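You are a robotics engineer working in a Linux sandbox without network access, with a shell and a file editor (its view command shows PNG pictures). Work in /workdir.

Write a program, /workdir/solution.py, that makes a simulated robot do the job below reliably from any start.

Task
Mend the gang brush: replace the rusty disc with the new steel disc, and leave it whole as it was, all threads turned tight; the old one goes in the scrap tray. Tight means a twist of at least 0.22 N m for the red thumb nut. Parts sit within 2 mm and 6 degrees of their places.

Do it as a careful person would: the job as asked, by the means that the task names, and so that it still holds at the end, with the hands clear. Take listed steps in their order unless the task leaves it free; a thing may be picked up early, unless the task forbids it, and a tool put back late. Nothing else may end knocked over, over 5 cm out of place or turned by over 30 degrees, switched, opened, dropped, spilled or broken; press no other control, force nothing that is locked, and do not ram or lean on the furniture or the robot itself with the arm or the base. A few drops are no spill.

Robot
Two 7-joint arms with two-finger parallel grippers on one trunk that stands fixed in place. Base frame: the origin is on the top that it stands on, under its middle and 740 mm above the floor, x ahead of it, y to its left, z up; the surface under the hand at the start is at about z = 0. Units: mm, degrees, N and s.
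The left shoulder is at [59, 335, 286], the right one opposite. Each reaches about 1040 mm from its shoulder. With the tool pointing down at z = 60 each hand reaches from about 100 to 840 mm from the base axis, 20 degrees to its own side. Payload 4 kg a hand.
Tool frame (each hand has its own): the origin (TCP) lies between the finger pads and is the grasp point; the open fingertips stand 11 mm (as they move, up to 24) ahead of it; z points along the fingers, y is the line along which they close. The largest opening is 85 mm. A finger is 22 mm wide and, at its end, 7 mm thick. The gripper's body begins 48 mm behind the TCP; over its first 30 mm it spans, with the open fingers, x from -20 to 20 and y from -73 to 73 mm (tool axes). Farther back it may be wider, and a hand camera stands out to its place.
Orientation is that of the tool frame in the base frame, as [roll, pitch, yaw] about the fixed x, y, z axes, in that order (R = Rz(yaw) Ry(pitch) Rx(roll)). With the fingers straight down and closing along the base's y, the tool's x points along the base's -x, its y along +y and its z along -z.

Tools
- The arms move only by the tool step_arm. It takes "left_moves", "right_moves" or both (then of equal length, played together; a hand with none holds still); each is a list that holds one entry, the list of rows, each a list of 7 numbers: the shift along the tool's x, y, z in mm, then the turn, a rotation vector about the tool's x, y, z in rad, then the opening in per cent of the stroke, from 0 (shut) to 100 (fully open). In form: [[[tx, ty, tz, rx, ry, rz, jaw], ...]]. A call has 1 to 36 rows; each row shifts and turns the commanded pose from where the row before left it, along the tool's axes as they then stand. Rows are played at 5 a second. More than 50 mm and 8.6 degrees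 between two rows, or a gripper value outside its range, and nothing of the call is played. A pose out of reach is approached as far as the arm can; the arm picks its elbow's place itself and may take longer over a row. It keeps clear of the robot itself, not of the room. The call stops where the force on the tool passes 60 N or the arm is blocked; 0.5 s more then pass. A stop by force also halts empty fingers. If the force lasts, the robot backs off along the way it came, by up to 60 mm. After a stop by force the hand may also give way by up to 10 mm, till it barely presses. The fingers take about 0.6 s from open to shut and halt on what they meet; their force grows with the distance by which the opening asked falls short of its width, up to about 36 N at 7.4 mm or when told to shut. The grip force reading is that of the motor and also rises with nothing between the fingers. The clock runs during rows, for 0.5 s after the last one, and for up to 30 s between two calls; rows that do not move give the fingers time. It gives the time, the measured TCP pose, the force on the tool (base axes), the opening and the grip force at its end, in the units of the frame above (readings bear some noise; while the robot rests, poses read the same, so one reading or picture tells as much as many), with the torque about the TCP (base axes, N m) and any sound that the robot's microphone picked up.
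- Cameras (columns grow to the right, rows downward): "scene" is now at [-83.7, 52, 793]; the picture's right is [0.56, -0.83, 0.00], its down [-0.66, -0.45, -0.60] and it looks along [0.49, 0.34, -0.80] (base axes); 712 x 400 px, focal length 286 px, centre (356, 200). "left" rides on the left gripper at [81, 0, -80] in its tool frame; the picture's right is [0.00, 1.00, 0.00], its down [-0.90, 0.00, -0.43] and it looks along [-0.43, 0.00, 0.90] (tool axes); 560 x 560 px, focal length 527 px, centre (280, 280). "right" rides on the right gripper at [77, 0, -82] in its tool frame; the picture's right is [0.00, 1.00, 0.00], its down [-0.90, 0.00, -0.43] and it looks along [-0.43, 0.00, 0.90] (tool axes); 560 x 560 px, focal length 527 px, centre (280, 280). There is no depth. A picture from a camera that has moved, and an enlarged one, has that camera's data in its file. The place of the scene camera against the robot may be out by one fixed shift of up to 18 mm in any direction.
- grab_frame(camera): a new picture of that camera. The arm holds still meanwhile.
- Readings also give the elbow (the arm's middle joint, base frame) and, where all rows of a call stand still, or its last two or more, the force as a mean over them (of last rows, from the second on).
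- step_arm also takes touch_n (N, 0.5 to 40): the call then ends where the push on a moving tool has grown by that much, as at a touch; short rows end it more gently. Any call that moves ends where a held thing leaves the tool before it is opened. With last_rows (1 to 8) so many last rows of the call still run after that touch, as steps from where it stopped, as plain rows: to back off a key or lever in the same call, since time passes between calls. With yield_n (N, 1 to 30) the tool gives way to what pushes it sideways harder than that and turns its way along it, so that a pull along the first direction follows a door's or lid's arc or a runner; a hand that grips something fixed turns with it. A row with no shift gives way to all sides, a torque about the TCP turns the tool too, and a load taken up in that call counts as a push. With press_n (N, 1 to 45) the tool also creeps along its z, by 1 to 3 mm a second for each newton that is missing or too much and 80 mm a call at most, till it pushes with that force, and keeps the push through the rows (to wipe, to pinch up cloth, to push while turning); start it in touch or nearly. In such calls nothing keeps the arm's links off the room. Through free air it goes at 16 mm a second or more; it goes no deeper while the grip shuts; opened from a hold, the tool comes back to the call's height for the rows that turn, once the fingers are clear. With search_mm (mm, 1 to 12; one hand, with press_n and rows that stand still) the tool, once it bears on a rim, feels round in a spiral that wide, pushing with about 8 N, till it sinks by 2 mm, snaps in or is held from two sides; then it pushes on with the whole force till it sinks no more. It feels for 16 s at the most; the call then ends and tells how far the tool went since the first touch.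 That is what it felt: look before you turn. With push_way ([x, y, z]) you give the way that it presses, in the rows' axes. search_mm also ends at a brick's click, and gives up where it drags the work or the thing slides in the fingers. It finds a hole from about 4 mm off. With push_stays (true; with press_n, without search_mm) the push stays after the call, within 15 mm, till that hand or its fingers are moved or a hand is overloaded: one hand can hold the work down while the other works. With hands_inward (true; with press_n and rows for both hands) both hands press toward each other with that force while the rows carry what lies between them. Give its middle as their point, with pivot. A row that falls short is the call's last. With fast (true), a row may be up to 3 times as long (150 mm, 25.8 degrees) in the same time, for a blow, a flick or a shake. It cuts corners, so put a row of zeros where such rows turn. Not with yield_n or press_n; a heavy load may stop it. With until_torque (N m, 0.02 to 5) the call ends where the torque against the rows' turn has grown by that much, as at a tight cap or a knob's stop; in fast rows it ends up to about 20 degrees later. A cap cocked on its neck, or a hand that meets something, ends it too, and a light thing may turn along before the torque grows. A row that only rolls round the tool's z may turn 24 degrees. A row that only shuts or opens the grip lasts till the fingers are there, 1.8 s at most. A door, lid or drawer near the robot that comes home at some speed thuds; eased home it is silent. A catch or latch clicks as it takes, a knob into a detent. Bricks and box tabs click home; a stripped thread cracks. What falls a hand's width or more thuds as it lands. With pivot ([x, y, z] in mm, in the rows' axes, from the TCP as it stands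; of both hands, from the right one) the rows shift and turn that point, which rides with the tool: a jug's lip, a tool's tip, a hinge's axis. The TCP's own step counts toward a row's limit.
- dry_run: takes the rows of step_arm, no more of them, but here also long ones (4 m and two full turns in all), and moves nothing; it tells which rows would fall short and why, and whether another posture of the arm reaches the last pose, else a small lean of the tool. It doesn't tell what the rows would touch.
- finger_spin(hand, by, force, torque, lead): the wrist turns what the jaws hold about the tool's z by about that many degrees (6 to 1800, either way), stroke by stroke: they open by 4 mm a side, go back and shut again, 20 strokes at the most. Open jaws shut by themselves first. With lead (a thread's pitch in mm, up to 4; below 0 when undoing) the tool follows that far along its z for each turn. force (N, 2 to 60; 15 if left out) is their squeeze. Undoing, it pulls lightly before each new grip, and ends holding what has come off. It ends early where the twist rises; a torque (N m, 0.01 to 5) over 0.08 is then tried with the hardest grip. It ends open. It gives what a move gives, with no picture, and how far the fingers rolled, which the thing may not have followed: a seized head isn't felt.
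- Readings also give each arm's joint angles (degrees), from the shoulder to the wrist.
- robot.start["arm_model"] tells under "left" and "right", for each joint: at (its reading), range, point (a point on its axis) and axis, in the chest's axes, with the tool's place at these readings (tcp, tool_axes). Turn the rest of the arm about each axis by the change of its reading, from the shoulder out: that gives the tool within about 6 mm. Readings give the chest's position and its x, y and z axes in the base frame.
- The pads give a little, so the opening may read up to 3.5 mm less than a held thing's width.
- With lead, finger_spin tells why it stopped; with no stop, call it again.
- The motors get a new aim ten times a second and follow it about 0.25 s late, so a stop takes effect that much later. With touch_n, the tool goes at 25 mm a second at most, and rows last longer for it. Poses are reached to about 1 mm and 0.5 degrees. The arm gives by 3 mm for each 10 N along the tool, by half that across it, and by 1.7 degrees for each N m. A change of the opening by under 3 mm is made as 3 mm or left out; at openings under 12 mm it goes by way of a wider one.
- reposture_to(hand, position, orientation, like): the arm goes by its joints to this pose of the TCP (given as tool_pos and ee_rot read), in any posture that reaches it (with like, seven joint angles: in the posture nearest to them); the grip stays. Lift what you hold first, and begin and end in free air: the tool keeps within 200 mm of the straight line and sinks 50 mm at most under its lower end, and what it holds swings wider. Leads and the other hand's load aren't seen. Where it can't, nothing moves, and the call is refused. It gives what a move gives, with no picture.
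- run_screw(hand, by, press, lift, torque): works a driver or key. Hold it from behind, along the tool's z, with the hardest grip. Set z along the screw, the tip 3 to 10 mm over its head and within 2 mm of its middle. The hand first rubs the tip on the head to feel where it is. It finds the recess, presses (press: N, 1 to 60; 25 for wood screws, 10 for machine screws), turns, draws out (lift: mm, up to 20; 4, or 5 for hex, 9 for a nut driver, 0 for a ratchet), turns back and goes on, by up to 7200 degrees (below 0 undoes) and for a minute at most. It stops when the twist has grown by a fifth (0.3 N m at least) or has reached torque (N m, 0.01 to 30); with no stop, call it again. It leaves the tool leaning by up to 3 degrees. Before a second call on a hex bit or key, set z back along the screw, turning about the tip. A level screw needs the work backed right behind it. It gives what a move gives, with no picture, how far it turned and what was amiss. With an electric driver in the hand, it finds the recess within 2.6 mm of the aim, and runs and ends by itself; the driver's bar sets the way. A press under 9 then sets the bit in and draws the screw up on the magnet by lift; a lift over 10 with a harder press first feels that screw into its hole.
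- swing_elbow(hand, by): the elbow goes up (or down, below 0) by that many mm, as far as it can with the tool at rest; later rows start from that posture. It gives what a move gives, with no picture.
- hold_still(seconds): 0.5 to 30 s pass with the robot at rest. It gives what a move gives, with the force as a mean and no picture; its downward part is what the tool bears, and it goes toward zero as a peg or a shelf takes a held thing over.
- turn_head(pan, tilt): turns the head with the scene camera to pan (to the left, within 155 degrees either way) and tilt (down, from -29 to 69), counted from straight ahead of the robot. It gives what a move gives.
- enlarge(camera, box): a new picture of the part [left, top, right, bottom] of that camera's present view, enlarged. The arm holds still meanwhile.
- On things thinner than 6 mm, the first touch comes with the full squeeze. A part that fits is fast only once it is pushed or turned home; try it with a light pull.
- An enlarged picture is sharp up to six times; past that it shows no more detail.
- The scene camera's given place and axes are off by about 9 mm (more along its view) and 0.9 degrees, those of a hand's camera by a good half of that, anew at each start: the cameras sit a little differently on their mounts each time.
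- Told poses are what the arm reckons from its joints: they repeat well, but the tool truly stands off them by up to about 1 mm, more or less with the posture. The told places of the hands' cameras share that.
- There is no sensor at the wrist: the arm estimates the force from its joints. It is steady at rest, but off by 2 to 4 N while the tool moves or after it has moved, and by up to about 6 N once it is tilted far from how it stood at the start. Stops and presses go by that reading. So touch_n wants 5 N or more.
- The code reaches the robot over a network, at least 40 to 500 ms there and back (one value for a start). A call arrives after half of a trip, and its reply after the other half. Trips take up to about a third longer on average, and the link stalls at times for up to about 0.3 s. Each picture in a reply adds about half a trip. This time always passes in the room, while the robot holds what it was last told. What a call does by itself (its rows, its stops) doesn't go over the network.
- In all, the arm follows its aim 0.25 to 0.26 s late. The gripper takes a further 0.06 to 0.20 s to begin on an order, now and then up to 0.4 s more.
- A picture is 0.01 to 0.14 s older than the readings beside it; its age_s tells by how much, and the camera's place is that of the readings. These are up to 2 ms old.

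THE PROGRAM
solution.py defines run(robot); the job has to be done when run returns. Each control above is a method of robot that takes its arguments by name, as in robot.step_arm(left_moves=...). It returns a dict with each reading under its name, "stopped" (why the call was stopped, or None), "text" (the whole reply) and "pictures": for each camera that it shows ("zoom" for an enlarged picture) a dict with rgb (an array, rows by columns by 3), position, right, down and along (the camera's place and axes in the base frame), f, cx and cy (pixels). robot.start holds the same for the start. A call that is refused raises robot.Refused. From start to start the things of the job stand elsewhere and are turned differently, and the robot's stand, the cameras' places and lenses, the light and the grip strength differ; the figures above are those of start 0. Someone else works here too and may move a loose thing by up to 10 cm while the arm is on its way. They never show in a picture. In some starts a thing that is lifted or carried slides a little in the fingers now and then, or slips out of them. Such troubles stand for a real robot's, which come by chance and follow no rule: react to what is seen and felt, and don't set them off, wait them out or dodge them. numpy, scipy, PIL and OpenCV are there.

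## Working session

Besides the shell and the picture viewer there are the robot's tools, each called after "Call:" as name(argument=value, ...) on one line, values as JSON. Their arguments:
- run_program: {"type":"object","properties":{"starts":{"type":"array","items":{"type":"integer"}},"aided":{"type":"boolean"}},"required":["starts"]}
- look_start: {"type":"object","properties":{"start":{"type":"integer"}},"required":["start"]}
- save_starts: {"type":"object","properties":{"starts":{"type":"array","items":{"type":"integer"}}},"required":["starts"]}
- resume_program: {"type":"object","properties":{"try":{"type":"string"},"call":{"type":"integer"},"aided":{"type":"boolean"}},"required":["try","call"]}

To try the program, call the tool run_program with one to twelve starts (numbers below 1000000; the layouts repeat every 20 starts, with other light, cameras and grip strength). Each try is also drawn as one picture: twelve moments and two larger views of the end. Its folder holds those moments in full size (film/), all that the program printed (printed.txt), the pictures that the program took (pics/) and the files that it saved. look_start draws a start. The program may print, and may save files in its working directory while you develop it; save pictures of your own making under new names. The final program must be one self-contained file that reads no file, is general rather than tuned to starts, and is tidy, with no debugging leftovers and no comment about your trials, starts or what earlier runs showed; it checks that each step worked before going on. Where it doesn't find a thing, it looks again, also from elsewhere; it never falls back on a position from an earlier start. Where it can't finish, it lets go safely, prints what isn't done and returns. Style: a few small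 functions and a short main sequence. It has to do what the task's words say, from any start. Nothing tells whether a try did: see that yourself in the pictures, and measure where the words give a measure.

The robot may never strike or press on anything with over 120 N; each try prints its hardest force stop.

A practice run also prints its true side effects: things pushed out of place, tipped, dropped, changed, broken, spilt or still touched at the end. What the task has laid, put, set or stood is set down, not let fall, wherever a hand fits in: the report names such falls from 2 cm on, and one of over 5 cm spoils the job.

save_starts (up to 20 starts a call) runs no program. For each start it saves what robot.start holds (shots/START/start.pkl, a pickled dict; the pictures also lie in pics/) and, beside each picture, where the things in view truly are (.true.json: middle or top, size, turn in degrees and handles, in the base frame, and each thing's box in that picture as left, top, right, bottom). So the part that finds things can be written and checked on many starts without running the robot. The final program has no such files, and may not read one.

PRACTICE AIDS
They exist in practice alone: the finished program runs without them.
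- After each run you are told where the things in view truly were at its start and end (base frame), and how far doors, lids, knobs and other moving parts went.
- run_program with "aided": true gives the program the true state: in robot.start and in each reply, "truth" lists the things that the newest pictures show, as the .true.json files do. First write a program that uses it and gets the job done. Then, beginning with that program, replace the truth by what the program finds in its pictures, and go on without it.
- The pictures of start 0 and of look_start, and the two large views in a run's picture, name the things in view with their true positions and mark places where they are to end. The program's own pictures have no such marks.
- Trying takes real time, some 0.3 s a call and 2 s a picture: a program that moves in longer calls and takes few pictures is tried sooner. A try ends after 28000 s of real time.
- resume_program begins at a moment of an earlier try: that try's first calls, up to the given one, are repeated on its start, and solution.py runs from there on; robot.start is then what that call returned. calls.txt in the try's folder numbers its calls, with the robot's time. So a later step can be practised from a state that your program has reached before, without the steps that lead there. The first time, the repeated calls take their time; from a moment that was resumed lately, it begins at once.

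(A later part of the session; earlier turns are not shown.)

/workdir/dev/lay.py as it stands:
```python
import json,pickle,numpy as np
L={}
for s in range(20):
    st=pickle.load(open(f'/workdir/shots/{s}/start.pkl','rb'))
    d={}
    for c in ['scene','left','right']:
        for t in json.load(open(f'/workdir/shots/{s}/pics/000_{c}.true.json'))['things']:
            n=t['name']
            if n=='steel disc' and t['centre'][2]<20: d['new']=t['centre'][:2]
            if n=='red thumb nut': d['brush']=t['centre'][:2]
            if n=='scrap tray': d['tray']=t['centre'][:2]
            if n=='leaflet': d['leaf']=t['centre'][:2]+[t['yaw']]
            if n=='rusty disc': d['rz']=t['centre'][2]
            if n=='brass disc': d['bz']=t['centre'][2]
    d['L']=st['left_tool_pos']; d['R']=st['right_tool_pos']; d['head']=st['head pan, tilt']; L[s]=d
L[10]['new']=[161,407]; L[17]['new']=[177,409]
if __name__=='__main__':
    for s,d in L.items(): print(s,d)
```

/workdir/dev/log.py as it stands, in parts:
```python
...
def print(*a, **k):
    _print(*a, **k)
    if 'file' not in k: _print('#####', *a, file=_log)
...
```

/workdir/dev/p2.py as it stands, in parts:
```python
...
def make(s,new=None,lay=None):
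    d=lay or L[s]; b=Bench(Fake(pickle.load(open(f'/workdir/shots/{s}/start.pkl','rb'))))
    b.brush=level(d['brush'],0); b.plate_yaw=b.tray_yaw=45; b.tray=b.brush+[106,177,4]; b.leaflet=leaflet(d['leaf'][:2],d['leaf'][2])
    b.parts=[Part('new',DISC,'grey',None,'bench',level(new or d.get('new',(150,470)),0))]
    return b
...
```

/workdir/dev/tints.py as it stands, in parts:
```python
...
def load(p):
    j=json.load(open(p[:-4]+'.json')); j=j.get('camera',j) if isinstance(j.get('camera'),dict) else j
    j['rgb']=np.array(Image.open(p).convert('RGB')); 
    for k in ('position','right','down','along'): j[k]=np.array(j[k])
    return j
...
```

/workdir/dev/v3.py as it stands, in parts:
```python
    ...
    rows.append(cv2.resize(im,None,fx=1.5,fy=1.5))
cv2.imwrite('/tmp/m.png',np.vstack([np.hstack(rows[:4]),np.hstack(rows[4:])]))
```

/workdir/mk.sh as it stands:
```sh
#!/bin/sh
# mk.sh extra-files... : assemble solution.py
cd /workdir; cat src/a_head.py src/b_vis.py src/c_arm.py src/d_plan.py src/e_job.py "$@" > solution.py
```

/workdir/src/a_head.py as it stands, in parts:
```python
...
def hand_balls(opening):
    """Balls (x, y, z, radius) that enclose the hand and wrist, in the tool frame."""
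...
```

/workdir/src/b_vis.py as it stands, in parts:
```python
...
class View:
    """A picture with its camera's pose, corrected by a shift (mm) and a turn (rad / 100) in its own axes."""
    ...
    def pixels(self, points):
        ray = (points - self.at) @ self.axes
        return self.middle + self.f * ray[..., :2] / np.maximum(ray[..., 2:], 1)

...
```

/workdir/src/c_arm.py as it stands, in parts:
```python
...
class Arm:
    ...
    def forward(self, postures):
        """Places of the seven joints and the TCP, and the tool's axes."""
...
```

```bash
cd /workdir; cut -c1-200 runs/032_start111/log.txt | head -150
```

```text
1 881.2 (6) step r _run>find_again>grip [199.7 190.8 178.1] F [ 0.   1.3 -0.1] o 67.5 q [ 57  57  -5  52 -26  98 132]
2 882.8 (7) repo r _run>find_again>look_at>travel [210.7 254.8 178.9] F [ 0.5  0.9 -1. ] o 67.5 q [ 58  60  -1  45 -35  94 120]
3 884.3 (9) repo r _run>find_again>look_at>travel [223.9 316.8 179.4] F [ 0.4  0.8 -0.4] o 67.5 q [ 59  62   0  41 -39  88 107]
4 pic right _run>find_again>look_at ('steel di', 219, 318, 58, 0) ('brass di', 219, 318, 70, 0) ('steel di', 219, 318, 94, 0) ('red thum', 214, 238, 15, 161) ('rusty di', 324, 496, 10, 0) ('scrap tr',
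      find 34 red [218.7 318.4 141. ] 3 -> None -0.00
5 886.6 (13) repo r _run>find_again>search>look_at>travel [364.  292.8 212.5] F [ 0.7  0.7 -0.4] o 67.5 q [ 49  58   0  39 -34  84 107]
6 890.0 (16) repo r _run>find_again>search>look_at>travel [185.8 330.8 224.9] F [ 1.2  2.2 -0.9] o 67.5 q [ 67  35   0  91 -58  32  76]
7 893.5 (19) repo r _run>find_again>search>look_at>travel [193.5  22.5 159.4] F [0.8 3.  0. ] o 67.5 q [ 84  12   0 142 -82 -19  44]
8 894.6 (20) repo r _run>find_again>search>look_at>travel [200.3  89.2 180.3] F [1.5 0.4 0.9] o 67.5 q [ 86  16  -1 135 -81 -23  50]
9 pic right _run>find_again>search>look_at
      find 34 red [270. 170.  20.] 170 -> [-56.4  66. ] 0.60
10 897.4 (25) repo r _run>find_again>search>look_at>travel [204.4 160.8 180.2] F [ 1.1  1.  -0.8] o 67.5 q [ 83  21   1 125 -78 -14  60]
11 898.8 (26) repo r _run>find_again>search>look_at>travel [210.1 230.8 180. ] F [0.9 1.8 0.6] o 67.5 q [ 78  26   1 115 -72  -4  66]
12 pic right _run>find_again>search>look_at
      find 34 red [213.6 236.   20. ] 10 -> [ 0.4 -1.2] 0.76
13 902.0 (30) repo r _run>find_again>look_at>travel [180.3 150.9 180.7] F [2.4 2.2 0.5] o 67.5 q [ 80  18   0 130 -36 -10  28]
14 903.5 (31) repo r _run>find_again>look_at>travel [152.2  69.8 180.7] F [1.6 2.5 0. ] o 67.5 q [ 82  10  -1 144 -33 -16  22]
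15 pic right _run>find_again>look_at ('black sp', 29, 130, 6, 0)
      find 34 red [214.  234.7  20. ] 10 -> [0.8 0.8] 0.70
16 907.8 (36) repo r _run>turn_over>take>travel [152.8 202.7 162.2] F [ 1.1  0.6 -0.6] o 67.5 q [ 72  28  -1 105 -30  28 -25]
17 911.0 (39) repo r _run>turn_over>take>travel [219.2 234.6 180.2] F [ 0.4  1.  -0.3] o 67.5 q [ 61  46   0  67 -26  73 -72]
18 912.0 (40) step r _run>turn_over>take>grip [219.  234.6 180.1] F [ 0.3  1.2 -0.4] o 46.8 q [ 61  46   0  67 -26  73 -72]
19 912.8 (41) step r _run>turn_over>take [219.9 233.7 179.9] F [0.5 1.2 0.2] o 46.8 q [ 61  46   0  67 -26  73 -72]
20 pic right _run>turn_over>take
      find 34 red [214.8 235.6  20. ] 130 -> [-3.9  1.2] 0.63
21 915.3 (45) step r _run>turn_over>take [216.1 234.5  76.2] F [0.6 1.5 0.6] o 46.8 q [ 61  53  -2  73 -28  61 -66]
22 pic right _run>turn_over>take ('black sp', 219, 318, 82, 0)
      find 34 red [211.  236.7  20. ] 15 -> [ 1.7 -1. ] 0.51
23 916.8 (47) step r _run>turn_over>take [217.3 233.8  76.6] F [0.4 1.3 0.4] o 46.8 q [ 61  53  -2  73 -28  61 -66]
24 919.4 (50) step r _run>turn_over>take [217.6 234.1  31.8] F [0.6 1.4 0.5] o 46.8 q [ 60  57  -2  74 -28  56 -64]
25 920.6 (51) step r _run>turn_over>take>grip [217.8 234.2  31.8] F [-0.3  1.4 -0.1] o 34.3 q [ 60  57  -2  74 -28  56 -64]
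26 923.3 (55) step r _run>turn_over>take>lift>rise [216.6 233.7 180.1] F [ 1.2  1.1 -1.9] o 34.3 q [ 61  45  -1  67 -26  73 -73]
27 927.7 (64) repo r _run>turn_over>park>set_down>travel [220.2 241.  240.1] F [-0.2  0.3 -0.7] o 34.3 q [ 61  39  -1  67 -25  73 -73]
28 931.2 (68) repo r _run>turn_over>park>set_down>travel [228.3 262.  177.4] F [0.1 1.6 0.3] o 34.3 q [ 71  31  -1 100 -12  19 -38]
29 934.8 (74) repo r _run>turn_over>park>set_down>travel [148.3 228.  239.3] F [ 1.1  2.3 -0.5] o 34.3 q [ 80  22  -2 132  -3 -36   2]
30 935.9 (75) repo r _run>turn_over>park>set_down>travel [146.9 219.9 179.5] F [0.5 2.3 0. ] o 34.3 q [ 81  29  -2 133  -4 -37   3]
31 937.1 (77) step r _run>turn_over>park>set_down [148.  220.1  68.2] F [1.4 2.3 0.2] o 34.3 q [ 80  50  -2 134  -2 -58   1]
32 940.7 (82) step r _run>turn_over>park>set_down>lower [148.9 220.2  27.2] F [0.9 1.1 1.2] o 34.3 q [ 80  58  -2 132  -2 -65   1] STOP stopped in row 15 (right hand): touch
33 941.7 (84) step r _run>turn_over>park>set_down>lower>grip [148.9 220.3  27.3] F [0.5 1.1 0.9] o 46.0 q [ 80  57  -2 132  -2 -64   1]
34 943.2 (85) step r _run>turn_over>park>set_down>lower>rise [148.1 221.4 180.3] F [ 1.5  1.7 -0.4] o 46.0 q [ 79  29  -3 132  -4 -36   3]
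35 pic right _run>turn_over>park>set_down ('red thum', 156, 227, 16, 90)
      find 34 red [150. 230.  20.] 25 -> None 0.27
##### nut: it is not where it was put
36 944.3 (87) step r _run>regroup>rise [149.  221.9 179.9] F [ 1.2  1.8 -0.9] o 46.0 q [ 79  29  -3 132  -4 -36   3]
37 945.5 (88) step r _run>find_again>grip [149.  221.9 179.8] F [ 1.1  1.8 -0.7] o 67.1 q [ 79  29  -3 132  -4 -36   3]
38 947.7 (91) repo r _run>find_again>look_at>travel [151.4 229.7 239.2] F [ 0.   1.2 -0.5] o 67.1 q [ 79  23  -4 132  -4 -36   4]
39 950.7 (93) repo r _run>find_again>look_at>travel [218.2 320.5 249.3] F [ 1.2  1.8 -0.4] o 67.1 q [ 75  28   0 100 -27   7  31]
40 951.8 (94) repo r _run>find_again>look_at>travel [216.3 313.2 179.8] F [1.  1.8 0.3] o 67.1 q [ 74  34  -1 100 -26   7  30]
41 pic right _run>find_again>look_at
      find 34 red [218.7 318.4 141. ] 3 -> None 0.00
42 955.2 (98) repo r _run>find_again>search>look_at>travel [225.2 223.2 188.2] F [1.  1.6 0.2] o 67.1 q [ 73  25   0 117  14  -4  -4]
43 958.0 (101) repo r _run>find_again>search>look_at>travel [148.8 124.2 179.7] F [1.9 1.9 0. ] o 67.1 q [ 68  16  -3 134  53 -14 -37]
44 pic right _run>find_again>search>look_at
      find 34 red [150. 230.  20.] 170 -> None 0.30
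45 961.6 (106) repo r _run>find_again>search>look_at>travel [154.4 219.4 179.5] F [1.  2.2 0.6] o 67.1 q [ 71  25  -5 118  76  -8 -64]
46 pic right _run>find_again>search>look_at
47 962.8 (108) repo r _run>turn_over>look_at>travel [155.  218.5 180. ] F [1.  2.2 0.7] o 67.1 q [ 71  25  -5 118  76  -8 -64]
48 pic right _run>turn_over>look_at
49 966.7 (112) repo r _run>turn_over>take>travel [280.9 249.1 187.1] F [2.3 2.1 1. ] o 67.1 q [ 75  32  -3  95  39  30 -22]
50 969.7 (114) repo r _run>turn_over>take>travel [154.9 225.4 180.3] F [2.3 1.6 0.6] o 67.1 q [79 40 -2 72  2 68 19]
51 970.7 (115) step r _run>turn_over>take>grip [154.6 225.2 180.3] F [2.  1.5 0.2] o 51.9 q [79 40 -2 72  2 68 19]
52 971.6 (116) step r _run>turn_over>take [155.3 224.4 180.1] F [1.7 1.5 0.4] o 51.9 q [79 40 -2 72  2 68 19]
53 pic right _run>turn_over>take
54 973.1 (118) step r _run>turn_over>take [156.3 225.5  72.4] F [1.7 1.3 1.6] o 51.9 q [79 48 -3 78  2 54 18]
55 pic right _run>turn_over>take
56 974.1 (119) step r _run>turn_over>take [157.2 224.2  72. ] F [1.5 2.  0.9] o 51.9 q [78 48 -3 79  2 54 18]
57 976.7 (121) step r _run>turn_over>take [156.6 224.2  26.9] F [0.3 1.4 0.7] o 51.9 q [79 52 -1 80  2 48 19]
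58 978.4 (123) step r _run>turn_over>take>grip [156.6 224.1  26.8] F [0.5 1.5 0.8] o 32.8 q [79 52 -1 80  2 48 19]
59 981.3 (127) step r _run>turn_over>take>lift>rise [156.6 224.3 179.4] F [ 1.8  1.7 -0.7] o 32.8 q [78 40 -3 72  2 68 19]
60 988.4 (140) repo r _run>turn_over>park>set_down>travel [247.1 280.1 295.4] F [ 1.2  1.7 -0.9] o 32.4 q [71 31 -2 71  1 56  0]
61 992.2 (145) repo r _run>turn_over>park>set_down>travel [244.6 356.9 233.8] F [1.6 2.4 0.9] o 32.4 q [ 74  34  -1  97 -14  -1  14]
62 996.0 (150) repo r _run>turn_over>park>set_down>travel [381.1 194.5 242.7] F [ 2.8  2.8 -0.1] o 32.4 q [ 78  36   1 123 -47 -59  46]
63 998.5 (154) repo r _run>turn_over>park>set_down>travel [280.9 244.7 180.5] F [1.6 1.4 1.1] o 0.0 q [ 86  36   0 112 -73 -39  37] STOP stopped (right hand): the held thing left the tool !!heard: thu
##### nut: stopped (right hand): the held thing left the tool; the commanded pose is now the measured one
64 999.8 (155) step r _run>regroup>grip [280.9 244.7 180.2] F [1.4 1.4 0.9] o 51.9 q [ 86  36   0 112 -73 -39  37]
65 1000.6 (156) step r _run>regroup>rise [280.9 244.7 180.2] F [1.7 1.3 0.9] o 51.9 q [ 86  36   0 112 -73 -39  37]
66 1001.7 (157) step r _run>find_again>grip [280.9 244.7 180.2] F [1.6 1.4 0.9] o 67.1 q [ 86  36   0 112 -73 -39  37]
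67 1004.9 (160) repo r _run>find_again>look_at>travel [216.  313.1 180.3] F [1.2 1.9 0.4] o 67.1 q [ 74  34  -1 100 -27   7  31]
68 pic right _run>find_again>look_at ('red thum', 134, 158, 10, 180)
      find 34 red [218.7 318.4 141. ] 3 -> None -0.00
69 1008.1 (163) repo r _run>find_again>search>look_at>travel [235.5 158.5 180.1] F [2.2 1.5 0.6] o 67.1 q [ 79  21   3 126 -61 -11  48]
70 pic right _run>find_again>search>look_at
      find 34 red [290. 250.  20.] 170 -> None 0.02
71 1011.3 (168) repo r _run>find_again>search>look_at>travel [152.1 130.7 180.2] F [1.6 2.9 0.6] o 67.1 q [ 85  16   0 134 -48 -13  36]
72 pic right _run>find_again>search>look_at
      find 34 red [190. 230.  20.] 170 -> [-56.8 -74.2] 0.74
73 1014.4 (173) repo r _run>find_again>search>look_at>travel [129.5 150.7 180.1] F [ 1.4  1.9 -0.3] o 67.1 q [ 90  18   0 130 -63 -14  47]
74 pic right _run>find_again>search>look_at
      find 34 red [133.2 155.8  20. ] 10 -> [-0.4  0. ] 0.92
75 1017.4 (177) repo r _run>find_again>look_at>travel [225.8 157.1 237.3] F [ 0.9  2.3 -0.4] o 67.1 q [ 80  14   0 129 -58 -18  47]
76 1021.5 (180) repo r _run>find_again>look_at>travel [184.8 311.8 206.8] F [-0.4  2.4 -1. ] o 67.1 q [ 63  40  -3  80 -42  48  87]
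77 1025.7 (183) repo r _run>find_again>look_at>travel [301.9 163.3 204.3] F [0.4 1.2 0.4] o 67.1 q [ 48  65  -4  32 -28 115 128]
78 1026.9 (184) repo r _run>find_again>look_at>travel [304.8 187.3 180.3] F [ 1.7  0.6 -0.2] o 67.1 q [ 51  69  -3  24 -25 116 132]
79 pic right _run>find_again>look_at
      find 34 red [132.8 155.8  20. ] 10 -> [3.7 3.3] 0.78
80 1030.7 (187) repo r _run>turn_over>take>travel [245.4 196.4 181.3] F [ 2.1  1.  -0.1] o 67.1 q [ 58  62  -2  37 -21 107  78]
81 1034.4 (190) repo r _run>turn_over>take>travel [188.7 187.9 180.8] F [ 2.4  0.6 -0.1] o 67.1 q [ 65  55  -1  50 -17  99  24]
82 1037.9 (193) repo r _run>turn_over>take>travel [139.2 163.3 180.4] F [ 2.   2.2 -1.1] o 67.1 q [ 72  47  -1  63 -13  91 -31]
83 1039.0 (193) step r _run>turn_over>take>grip [139.1 163.3 180.4] F [ 1.6  2.3 -1.2] o 46.0 q [ 72  47  -1  63 -13  91 -31]
84 1039.8 (194) step r _run>turn_over>take [140.8 163.2 180.1] F [ 1.4  2.1 -1.3] o 46.0 q [ 72  48  -1  63 -13  91 -30]
85 pic right _run>turn_over>take
      find 34 red [136.6 159.2  20. ] 130 -> [-2.1 -3. ] 0.78
86 1042.7 (199) step r _run>turn_over>take [138.3 159.4  76.8] F [0.3 0.8 1.1] o 46.0 q [ 72  54  -2  70 -13  78 -28]
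87 pic right _run>turn_over>take
      find 34 red [134.5 156.2  20. ] 15 -> [-0.4  1.5] 0.46
88 1044.2 (201) step r _run>turn_over>take [138.3 160.9  76.9] F [0.6 0.6 0. ] o 46.0 q [ 72  54  -1  70 -12  78 -28]
89 1046.8 (203) step r _run>turn_over>take [138.3 161.1  31.3] F [1.2 0.7 1.4] o 46.0 q [ 72  58  -2  71 -13  73 -27]
90 1048.5 (205) step r _run>turn_over>take>grip [138.4 161.   31.4] F [1.2 0.2 1.9] o 33.1 q [ 72  58  -2  71 -13  73 -27]
91 1051.2 (209) step r _run>turn_over>take>lift>rise [137.8 160.2 179.8] F [ 1.5  1.8 -0.6] o 33.1 q [ 72  47  -2  64 -12  90 -31]
92 1056.7 (221) repo r _run>turn_over>park>set_down>travel [204.5 174.4 209.1] F [ 0.7  1.5 -0.3] o 33.1 q [ 71  41  -3  65  -1  83 -26]
93 1060.4 (227) repo r _run>turn_over>park>set_down>travel [290.2 249.2 227. ] F [ 1.6  1.3 -1.2] o 33.1 q [ 71  28  -2  96  20  26 -27]
94 1064.1 (233) repo r _run>turn_over>park>set_down>travel [134.5 241.8 328.4] F [2.2 3.1 0.4] o 33.1 q [ 70  14  -2 126  42 -31 -28]
95 1066.2 (236) repo r _run>turn_over>park>set_down>travel [ 53.8 181.2 180. ] F [1.7 2.6 0.1] o 33.1 q [ 64  30  -4 130  67 -43 -22]
96 1067.4 (238) step r _run>turn_over>park>set_down [ 55.7 180.7  68.3] F [0.4 2.3 0.2] o 33.1 q [ 67  49   0 131  53 -55   1]
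97 1071.0 (244) step r _run>turn_over>park>set_down>lower [ 54.8 182.1  27. ] F [0.9 1.3 0.3] o 32.8 q [ 67  57   0 130  50 -59   6] STOP stopped in row 15 (right hand): touch
98 1072.0 (245) step r _run>turn_over>park>set_down>lower>grip [ 55.5 181.4  26.9] F [ 0.7  1.5 -0.2] o 46.0 q [ 67  57   0 130  50 -59   6]
99 1073.7 (246) step r _run>turn_over>park>set_down>lower>rise [ 55.  182.2 180.7] F [-0.1  0.9 -0.6] o 46.0 q [ 62  30  -6 130  67 -42 -22]
100 pic right _run>turn_over>park>set_down ('red thum', 48, 193, 17, 72)
      find 34 red [ 50. 190.  20.] 25 -> None 0.31
##### nut: it is not where it was put
101 1074.7 (247) step r _run>regroup>rise [ 55.  181.9 180.2] F [ 0.   0.9 -0.5] o 46.0 q [ 62  30  -6 130  67 -42 -21]
102 1075.9 (249) step r _run>find_again>grip [ 55.  181.9 180.2] F [ 0.   1.1 -0.5] o 66.7 q [ 62  30  -6 130  67 -42 -21]
103 1077.4 (250) repo r _run>find_again>look_at>travel [ 59.5 189.3 228.3] F [ 0.3  1.1 -0.1] o 66.7 q [ 61  24  -7 130  67 -42 -21]
104 1080.8 (253) repo r _run>find_again>look_at>travel [216.4 320.2 249.4] F [0.6 1.7 0.7] o 66.7 q [ 79  28   0  99  38   9 -45]
105 1081.9 (254) repo r _run>find_again>look_at>travel [215.3 312.6 179.8] F [1.5 1.5 0.2] o 66.7 q [ 80  34   2 100  38   8 -45]
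106 pic right _run>find_again>look_at
      find 34 red [218.7 318.4 141. ] 3 -> None -0.00
107 1086.3 (258) repo r _run>find_again>search>look_at>travel [102.7  98.3 179.6] F [ 0.7  2.  -0.3] o 66.7 q [ 59  18  -3 131 102 -33 -52]
108 pic right _run>find_again>search>look_at
      find 34 red [ 50. 190.  20.] 170 -> None 0.31
109 1088.7 (261) repo r _run>find_again>search>look_at>travel [ 51.5 186.8 179.5] F [ 0.4  1.2 -0.3] o 66.7 q [ 71  26  -1 115 112 -35 -66]
110 pic right _run>find_again>search>look_at
111 1089.7 (262) repo r _run>turn_over>look_at>travel [ 52.8 186.7 179.8] F [ 0.1  1.  -0.7] o 66.7 q [ 71  26  -1 115 112 -36 -66]
112 pic right _run>turn_over>look_at
113 1091.8 (265) repo r _run>turn_over>take>travel [ 71.1 186.6 195.4] F [ 0.4  0.4 -0.2] o 66.7 q [ 75  21  -1 119 109 -22 -63]
114 1095.3 (267) repo r _run>turn_over>take>travel [224.3 253.3 271.8] F [1.7 2.1 1.2] o 66.7 q [ 80  20  -3 106  56  19 -10]
115 1099.0 (270) repo r _run>turn_over>take>travel [ 75.8 141.9 250.3] F [2.1 1.2 0.3] o 66.7 q [89 20  2 93 -1 60 46]
116 reposture_to REFUSED it found no way there; nothing moved [ 48.5 191.6 180. ] [91.1 34.9  0.  81.8 -0.  63.3 29.8]
117 reposture_to REFUSED it found no way there; nothing moved [ 48.5 191.6 180. ] [91.1 34.9  0.  81.8 -0.  63.3 29.8]
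118 reposture_to REFUSED it found no way there; nothing moved [ 48.5 191.6 180. ] [91.1 34.9  0.  81.8 -0.  63.3 29.8]
119 1100.6 (271) repo r _run>turn_over>take>travel [ 62.5 168.4 216.9] F [2.6 1.4 0.4] o 66.7 q [90 28  0 87  0 62 38]
120 reposture_to REFUSED it found no way there; nothing moved [ 48.5 191.6 180. ] [91.1 34.9  0.  81.8 -0.  63.3 29.8]
##### nut: reposture_to was refused: it found no way there; nothing moved
121 1101.6 (272) step r _run>regroup>rise [ 62.9 168.3 217.4] F [2.6 1.5 0.4] o 66.7 q [90 28  0 87  0 62 38]
122 1104.8 (275) repo r _run>turn_over>look_at>travel [  8.5 165.1 189.8] F [ 0.5  0.9 -0.5] o 66.7 q [ 80  27  -1 101 -34  49  76]
123 1107.5 (276) repo r _run>turn_over>look_at>travel [ 52.8 187.8 180.1] F [-0.3  1.4  0.4] o 66.7 q [ 68  27  -4 115 -67  34 114]
124 pic right _run>turn_over>look_at
125 1111.0 (280) repo r _run>turn_over>take>travel [  1.9 178.7 172.2] F [0.9 1.5 1.4] o 66.7 q [ 81  31   0  98 -35  49  75]
126 reposture_to REFUSED it found no way there; nothing moved [ 48.5 191.6 180. ] [91.1 34.9  0.  81.8 -0.  63.3 32.6]
127 1113.0 (281) repo r _run>turn_over>take>travel [ 15.9 176.5 169.2] F [1.2 1.1 1.2] o 66.7 q [ 87  33   1  90 -18  56  54]
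```

```bash
cd /workdir/runs/032_start111/pics && ls *.png | head -24 | tr '\n' ' '; cd /workdir/dev; sh ../mk.sh; python3 - <<'EOF'
from tints import *
from p2 import make
P=sorted(glob.glob('/workdir/runs/032_start111/pics/*right.png'))[:24]
T=[]
for p in P:
    v=View(load(p))
    for at in ([214,238,15],[156,227,16],[134,158,10],[48,193,17]):
        x,y=v.pixels(np.array(at,float)).round().astype(int)
        if 40<x<520 and 40<y<520:
            c=v.rgb[max(y-60,0):y+60,max(x-60,0):x+60]
            if ((c[...,0].astype(int)-2*c[...,1].astype(int))>0).mean()>.05:
                c=cv2.resize(c,(300,300),interpolation=cv2.INTER_CUBIC)[...,::-1].copy(); cv2.putText(c,os.path.basename(p)[:3]+str(at),(3,14),0,.5,(0,255,255)); T.append(c); break
T=T[:20]+[np.zeros((300,300,3),'u1')]*(20-len(T[:20]))
cv2.imwrite('/tmp/m.png',np.vstack([np.hstack(T[i:i+5]) for i in range(0,20,5)]))
b=make(11); a=b.arms[0]
for q in ([91.1,34.9,0,81.8,0,63.3,29.8],[79,49,0,54,0,77,41]):
    Pl,ax=a.forward(np.array(q)); balls=hand_balls(66); W=Pl[7]+balls[:,:3]@ax.T
    d=norm(W[:,:2]-b.arms[1].point[0][:2],axis=1)-balls[:,3]; i=np.argsort(d)[:4]; print(np.degrees(np.arctan2(ax[1,0],ax[0,0])),d[i],balls[i],W[i,2])
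EOF
```

```text
496_right.png 501_right.png 504_right.png 507_right.png 513_right.png 515_right.png 528_right.png 534_right.png 538_right.png 540_right.png 542_right.png 547_right.png 549_right.png 562_right.png 564_right.png 567_right.png 569_right.png 574_right.png 580_right.png 582_right.png 596_right.png 602_right.png 604_right.png 606_right.png 120.90307144283435 [ 58.  60.  93.  93.] [[  78.    0.  -98.   30.]
 [  52.   25. -148.   23.]
 [   0.    0. -130.   46.]
 [   0.    0. -180.   46.]] [ 278.  328.  310.  360.]
120.00266648135081 [ 49.  51.  81.  81.] [[  52.  -25. -148.   23.]
 [  78.    0.  -98.   30.]
 [   0.    0. -280.   46.]
 [   0.    0. -230.   46.]] [ 330.  280.  462.  412.]
```

View /tmp/m.png

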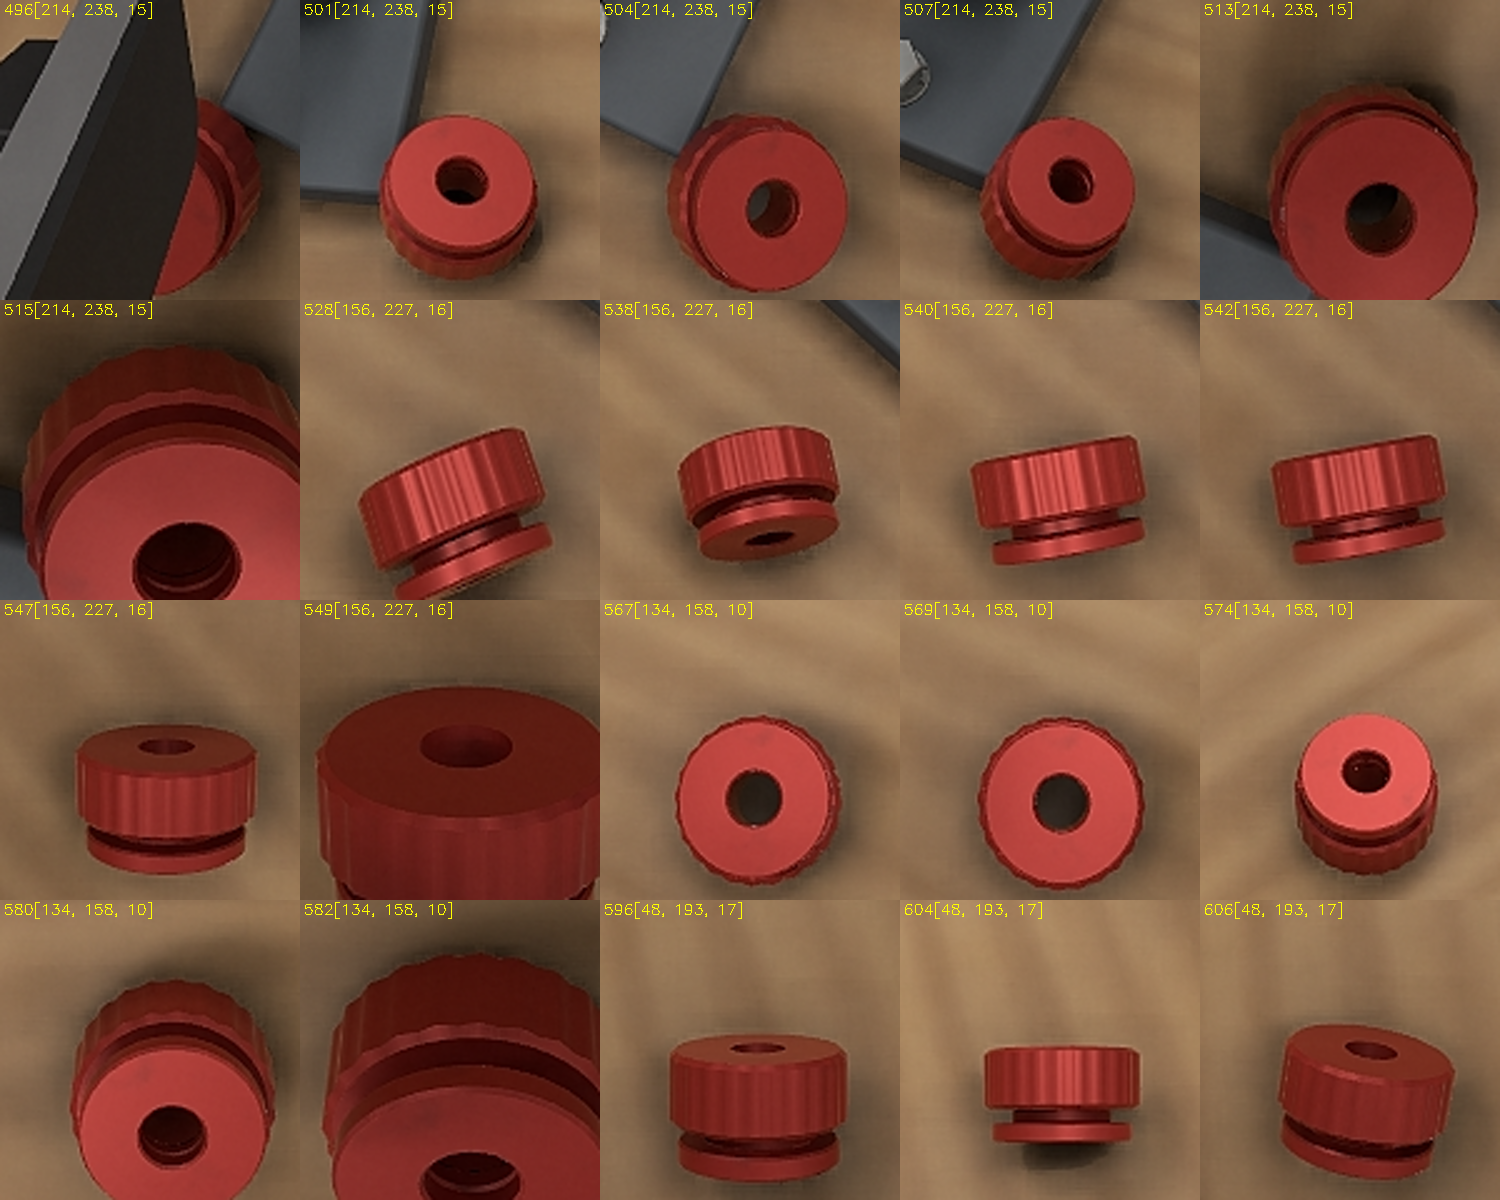

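```bash
cd /workdir; wc -l src/*.py; cat src/a_head.py src/b_vis.py
```

```text
  129 src/a_head.py
  175 src/b_vis.py
  140 src/c_arm.py
  168 src/d_plan.py
  398 src/e_job.py
 1010 total
"""Mend the gang brush: undo the nut, unstack, swap the rusty disc for the new one, restack, tighten."""
from collections import namedtuple
from contextlib import suppress
from dataclasses import dataclass

import cv2
import numpy as np
from numpy.linalg import norm
from scipy import ndimage
from scipy.optimize import minimize
from scipy.signal import fftconvolve
from scipy.spatial.transform import Rotation

UP = np.array([0., 0., 1.])
LEAN = 40        # leaning so far, the hand clears the spindle and its camera is straight over the grip
HOVER = 180      # height of the TCP between moves
PLAY = 12        # how much wider than a part the fingers open
TIP = 127        # height of the spindle's tip
SEATS = (52, 64, 76, 88, 100, 112)    # heights of the undersides: discs and spacers in turn, then the nut
PERCH = 121      # where the loose nut's underside rests on the tip
PITCH = 1.5
STROKES = 50     # more than the whole thread takes
TWIST = 0.35     # N m: well over the 0.22 asked for, and under what makes the fingers slip
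REST = {'left': (-135, 15, 0, 60, 0, 60, 0), 'right': (50, 0, 0, 60, 0, 60, 0)}

Shape = namedtuple('Shape', 'width height rings')    # rings: radii of the edges on its upper face
DISC = Shape(55, 12, (14.6, 7.25))
SPACER = Shape(24, 12, (11.9, 7.25))
NUT = Shape(34, 20, (16.5, 5))
SPINDLE = Shape(12, 0, (4,))
ON_RIM = {NUT: Shape(40, 17, ()), SPACER: Shape(27, 12, ())}    # lying so: corner to corner, and up to the axis
PLATE = np.array([55, 32])                           # half sides of the brush's foot
TRAY = np.array([65, 55])
LEAFLET = 420                                        # width of the standing leaflet
WOOD = (.2, .28)                                     # the bench's tint under a neutral light
TINTS = {'grey': (0, 0), 'brass': (.21, .63), 'rusty': (.34, .18), 'red': (.84, .07)}
DISCS = {'grey': 'steel disc', 'brass': 'brass disc', 'rusty': 'rusty disc'}
SPACERS = {'grey': 'spacer'}

Plan = namedtuple('Plan', 'arm posture heading lean sweep merit', defaults=[0, 0, 0, 0])


@dataclass(eq=False)
class Part:
    name: str
    kind: Shape
    colour: str
    seat: float               # height of its underside on the finished brush
    place: str = 'spindle'    # or 'bench', 'tray', 'hand', 'lost'
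    at: np.ndarray = None     # middle of its underside
    on_rim: bool = False
    upside_down: bool = False

    @property
    def shape(self):
        return ON_RIM[self.kind] if self.on_rim else self.kind


class Setback(Exception):
    """A step did not work out."""


class Moved(Setback):
    """A part is no longer where it was left."""


class DeadEnd(Exception):
    """There is nothing left to try."""


# ---------------------------------------------------------------- geometry

def level(xy, z):
    return np.array([xy[0], xy[1], z], float)


def direction(degrees):
    angle = np.radians(degrees)
    return np.stack([np.cos(angle), np.sin(angle), 0 * angle], -1)


def tool_axes(heading, lean):
    """Orientation of a hand whose fingers lean from straight down toward the heading."""
    angles = np.stack(np.broadcast_arrays(heading, 180 - lean), -1)
    return Rotation.from_euler('ZY', angles, degrees=True).as_matrix() * [-1, -1, 1]


def finger_reach(opening):
    """How far the fingertips stand ahead of the TCP; they swing on 57 mm links."""
    return -29 + 53 * np.sqrt(1 - ((opening / 2 - 5) / 57) ** 2)


def grip_offset(shape, heading, lean):
    """From a part's underside to the TCP of a grip whose pads end just above that underside."""
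    reach, (cos, sin, _) = finger_reach(shape.width), direction(lean)
    return (shape.height / 2 - 3.5 + 11 * abs(sin) + reach * cos) * UP - (reach - 10) * sin * direction(heading)


def hand_balls(opening):
    """Balls (x, y, z, radius) that enclose the hand and wrist, in the tool frame."""
    side, end = opening / 2, finger_reach(opening - PLAY)
    half = [(x, side + 3.5, end - 3, 3.5) for x in (-8, 0, 8)]
    half += [(-4, side + 5, end - 17, 8), (4, side + 5, end - 17, 8), (0, side + 12, end - 42, 15),
             (0, 42 + side / 4, -62, 21), (0, 10, -85, 36), (52, 25, -148, 23)]
    middle = [(-44, 0, -105, 25), (78, 0, -98, 30)] + [(0, 0, z, 46) for z in (-130, -180, -230, -280)]
    return np.array(half + [(x, -y, z, r) for x, y, z, r in half] + middle)


def block(xy, top, radius=0, half=(0, 0), yaw=0):
    """An upright obstacle: a rectangle with these half sides, grown by the radius."""
    return (*xy[:2], *direction(yaw)[:2], *half, radius, top)


TRUNK = [block((0, 0), 60, 55), block((-33, 0), 90, 15, (92, 18)), block((-25, 0), 350, 22, (25, 0)),
         block((-95, 0), 850, 28, (45, 0))]
WALLS = [block((380, -380), 2000, 90, (2000, 100), 45),    # grown by what the elbow may stray from its plan
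         block((-340, -340), 2000, 0, (100, 2000), 45)]


def gap(points, blocks):
    """Distance from each point to the nearest block, below zero inside one."""
    x, y, cos, sin, long, wide, radius, top = np.transpose(blocks)
    dx, dy, above = points[..., :1] - x, points[..., 1:2] - y, points[..., 2:] - top

    def both(a, b):
        return np.hypot(np.maximum(a, 0), np.maximum(b, 0)) + np.minimum(np.maximum(a, b), 0)
    return both(both(abs(dx * cos + dy * sin) - long, abs(dy * cos - dx * sin) - wide) - radius, above).min(-1)


# ---------------------------------------------------------------- pictures

class View:
    """A picture with its camera's pose, corrected by a shift (mm) and a turn (rad / 100) in its own axes."""

    def __init__(self, picture, mount=None):
        mount = np.zeros(6) if mount is None else mount
        axes = np.column_stack([picture['right'], picture['down'], picture['along']])
        self.at = picture['position'] + axes @ mount[:3]
        self.axes = axes @ Rotation.from_rotvec(mount[3:] / 100).as_matrix()
        self.rgb, self.f, self.middle = picture['rgb'], picture['f'], np.array([picture['cx'], picture['cy']]) - .5

    def pixels(self, points):
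        ray = (points - self.at) @ self.axes
        return self.middle + self.f * ray[..., :2] / np.maximum(ray[..., 2:], 1)

    def colours(self, points):
        """Log colours at a sheet of points."""
        pixels = self.pixels(points).astype('f4')
        rgb = cv2.remap(self.rgb, pixels, None, cv2.INTER_LINEAR, borderMode=cv2.BORDER_REPLICATE)
        return np.log(rgb + np.float32(15))

    def tints(self, points):
        """Log ratios of red to green and of green to blue, as they would be under a neutral light."""
        return -np.diff(cv2.GaussianBlur(self.colours(points), (0, 0), 1)) - colour_cast(self.rgb)

    def sees(self, points):
        pixels = self.pixels(points)
        return ((pixels > 0) & (pixels < self.rgb.shape[1::-1])).all(-1)


def colour_cast(rgb):
    """How far light and camera have shifted the tint of the bench's wood."""
    tints = -np.diff(np.log(cv2.blur(rgb, (5, 5))[::8, ::8] + 15.)).reshape(-1, 2) - WOOD
    cast = np.array([.1, .12])    # begin on the warm side, away from the floor's and the leaflet's tints
    for within in (.25, .15, .1):
        wood = tints[norm(tints - cast, axis=1) < within]
        cast = np.median(wood, 0) if len(wood) else cast
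    return cast.astype('f4')


def sheet(middle, reach, step):
    """A level square of points."""
    count = int(reach / step)
    y, x = np.mgrid[-count:count + 1, -count:count + 1] * step
    return middle + np.dstack([x, y, 0 * x])


def calibrate(picture, tcp, axes, opening):
    """The correction of a hand camera's pose that puts the fingertips' outline where the picture shows it."""
    side, end = opening / 2, finger_reach(opening)
    edges = [edge for way in (-1, 1) for t in np.linspace(0, 1, 12) for edge in (
        (9.4, way * (side + 2 + 3.5 * t), end - 1.6, .7, 0, .7),
        (6 - 12 * t, way * side, end, 0, -way, 0),
        (-11, way * side, end - 6 - 12 * t, 0, -way, 0))]
    points, outward = tcp + np.array(edges)[:, :3] @ axes.T, np.array(edges)[:, 3:] @ axes.T
    light = cv2.GaussianBlur(np.log(picture['rgb'].max(2) + np.float32(10)), (0, 0), 1)

    def contrast(view, places, spread):
        outer, inner = (ndimage.map_coordinates(light, view.pixels(places + way * outward).T[::-1], order=1)
                        for way in (spread, -spread))
        return np.tanh(1.5 * (outer - inner)).mean(0)

    told = View(picture)
    shifts = np.mgrid[-21:22:1.5, -14:15, -21:22:1.5].reshape(3, -1).T @ axes.T
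    mount = np.r_[shifts[contrast(told, points - shifts[:, None], 1.2).argmax()] @ told.axes, 0, 0, 0]
    for spread in (.7, .3):
        simplex = mount + np.vstack([np.zeros(6), spread * np.eye(6)])
        mount = minimize(lambda m: .002 * m[3:] @ m[3:] - contrast(View(picture, m), points, spread), mount,
                         method='Nelder-Mead', options={'initial_simplex': simplex, 'xatol': .02}).x
    return mount if contrast(View(picture, mount), points, 1.2) > .5 else None


def find(view, shape, colour, near, reach, others=()):
    """The middle of a round part's upper face, within reach of near and at its height, or None."""
    step = .8 * (view.at[2] - near[2]) / view.f
    points = sheet(near, reach + shape.width / 2, step)
    colours = cv2.GaussianBlur(view.colours(points), (0, 0), 1.2)
    dy, dx = np.gradient(colours, axis=(0, 1))
    edges = ((dx + 1j * dy) ** 2).sum(2) / ((dx * dx + dy * dy).sum(2) + .035 ** 2)
    spokes = sheet(0, shape.width / 2 + 4 * step, step) @ [1, 1j, 0]

    def round_mean(image, radius, phase=0):
        """Mean on the circle round each point; of edges, with phase 2: 1 if they run along it, -1 if across."""
        ring = np.exp(-.5 * ((abs(spokes) - radius) / step) ** 2)
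        return fftconvolve(image, ring / ring.sum() * np.exp(-1j * phase * np.angle(spokes)), 'same').real

    away, body = norm(points - near, axis=2), .38 * shape.width
    score = np.mean([round_mean(edges, radius, 2) for radius in shape.rings], 0) - .15 * (away > 12)
    score *= view.sees(points) & (away <= reach)
    if shape == DISC:      # its bristles run outward
        score *= round_mean(edges, body, 2) < -.12
    if shape == SPACER:    # it is black, unlike a disc's hub
        score *= round_mean(colours.mean(2), body) < np.log(.7 * np.median(view.rgb.max(2)))
    if colour:
        tint = np.dstack([round_mean(layer, body) for layer in cv2.split(view.tints(points))])
        score *= norm(tint - TINTS[colour], axis=2) == np.min([norm(tint - each, axis=2) for each in TINTS.values()], 0)
    for other in others:
        score *= norm(points[..., :2] - other[:2], axis=2) > 15
    return points.reshape(-1, 3)[score.argmax()] if score.max() > .45 else None


def largest(mask):
    labels = ndimage.label(mask)[0]
    return mask & (labels == np.bincount(labels.ravel(), mask.ravel()).argmax())


def hull(mask):
    if not mask.any():
        return mask
    return cv2.fillConvexPoly(np.zeros_like(mask, 'u1'), cv2.convexHull(cv2.findNonZero(mask.astype('u1'))), 1) > 0


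def lone_patch(mask, within, size):
    """Index of the patch of about that many pixels across that stands most on its own."""
    inner, outer = (ndimage.uniform_filter(mask * 1., int(share * size) | 1) for share in (.8, 1.8))
    return np.unravel_index((within * inner * (1 - outer) ** 2).argmax(), mask.shape)


def find_on_rim(view, part, reach):
    """Middle, yaw and sides of the outline of a nut or spacer that lies on its rim, or None."""
    near, width = part.at + part.shape.height * UP, part.kind.width
    points = sheet(near, reach + width, 1)
    if part.kind == NUT:
        alike = view.tints(points)[..., 0] > .5
    else:
        alike = view.colours(points).mean(2) < np.log(.5 * np.median(view.rgb.max(2)))
    labels = ndimage.label(ndimage.binary_opening(alike & view.sees(points), iterations=2))[0]
    wood = norm(view.tints(points) - WOOD, axis=2) < .12
    for label in np.flatnonzero(abs(np.bincount(labels.ravel()) / (width * part.kind.height) - 1.3) < .6):
        middle, sides, yaw = cv2.minAreaRect(points[labels == label][:, :2].astype('f4'))
        around = abs(norm(points[..., :2] - middle, axis=2) - width) < 2
        if norm(middle - near[:2]) < reach and abs(max(sides) - width - 3) < 7 and wood[around].mean() > .4:
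            return level(middle, near[2]), yaw + 90 * (sides[0] > sides[1]), sorted(sides)


def neck_ahead(view, middle, axis):
    """Tells whether the nut's dark neck, which is next to its foot, lies that way from its middle."""
    across = np.cross(view.at - middle, axis)
    turns = Rotation.from_rotvec(np.outer(range(50, 131, 5), axis), degrees=True)
    rim = middle + turns.apply(across / norm(across) * (NUT.width / 2 - 1))
    light = view.colours(rim + np.multiply.outer((5, -5), axis)[:, None]).mean((1, 2))
    return light[0] < light[1]


def find_tray(view, near, reach):
    """Middle, yaw and half sides of what is seen of the tray, which is red at both its foot and its rim."""
    points = sheet(level(near, 0), reach, 2)
    red = largest(view.sees(points) & (view.tints(points)[..., 0] > .5) & (view.tints(points + 30 * UP)[..., 0] > .5))
    if not red.any():
        raise Setback('the scrap tray is not in view')
    middle, sides, yaw = cv2.minAreaRect(points[red][:, :2].astype('f4'))
    return level(middle, 4), yaw + 90 * (sides[0] < sides[1]), np.sort(sides)[::-1] / 2


def find_plate_yaw(view, brush):
    """The yaw at which the brush's foot would cover the least bare wood."""
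    points = sheet(level(brush, 8), norm(PLATE), 1)
    wood = points[view.tints(points).sum(2) > .2]
    return min(range(0, 180, 3), key=lambda yaw: (gap(wood, [block(brush, 20, half=PLATE, yaw=yaw)]) < 0).sum())


def leaflet_blocks(outline, brush):
    """Steps that enclose the standing leaflet; the long side of its outline next to the brush is its foot."""
    corners = cv2.approxPolyDP(cv2.convexHull(outline[:, :2].astype('f4')), 12, True)[:, 0]
    sides = [(a, b) for a, b in zip(corners, np.roll(corners, -1, 0)) if norm(b - a) > 250]
    if not sides:
        return []
    a, b = min(sides, key=lambda side: norm(np.mean(side, 0) - brush[:2]))
    yaw, half = np.degrees(np.arctan2(*(b - a)[::-1])), max(norm(b - a), LEAFLET) / 2
    near, along = (a, half) if norm(a) < norm(b) else (b, -half)    # its far end may be hidden
    foot = level(near, 0) + along * direction(yaw)
    return [block(foot + (96 + z / 4) * direction(yaw + 90), z + 55, 10, (half + 15, 96 - z / 4), yaw)
            for z in range(0, 260, 53)]
```

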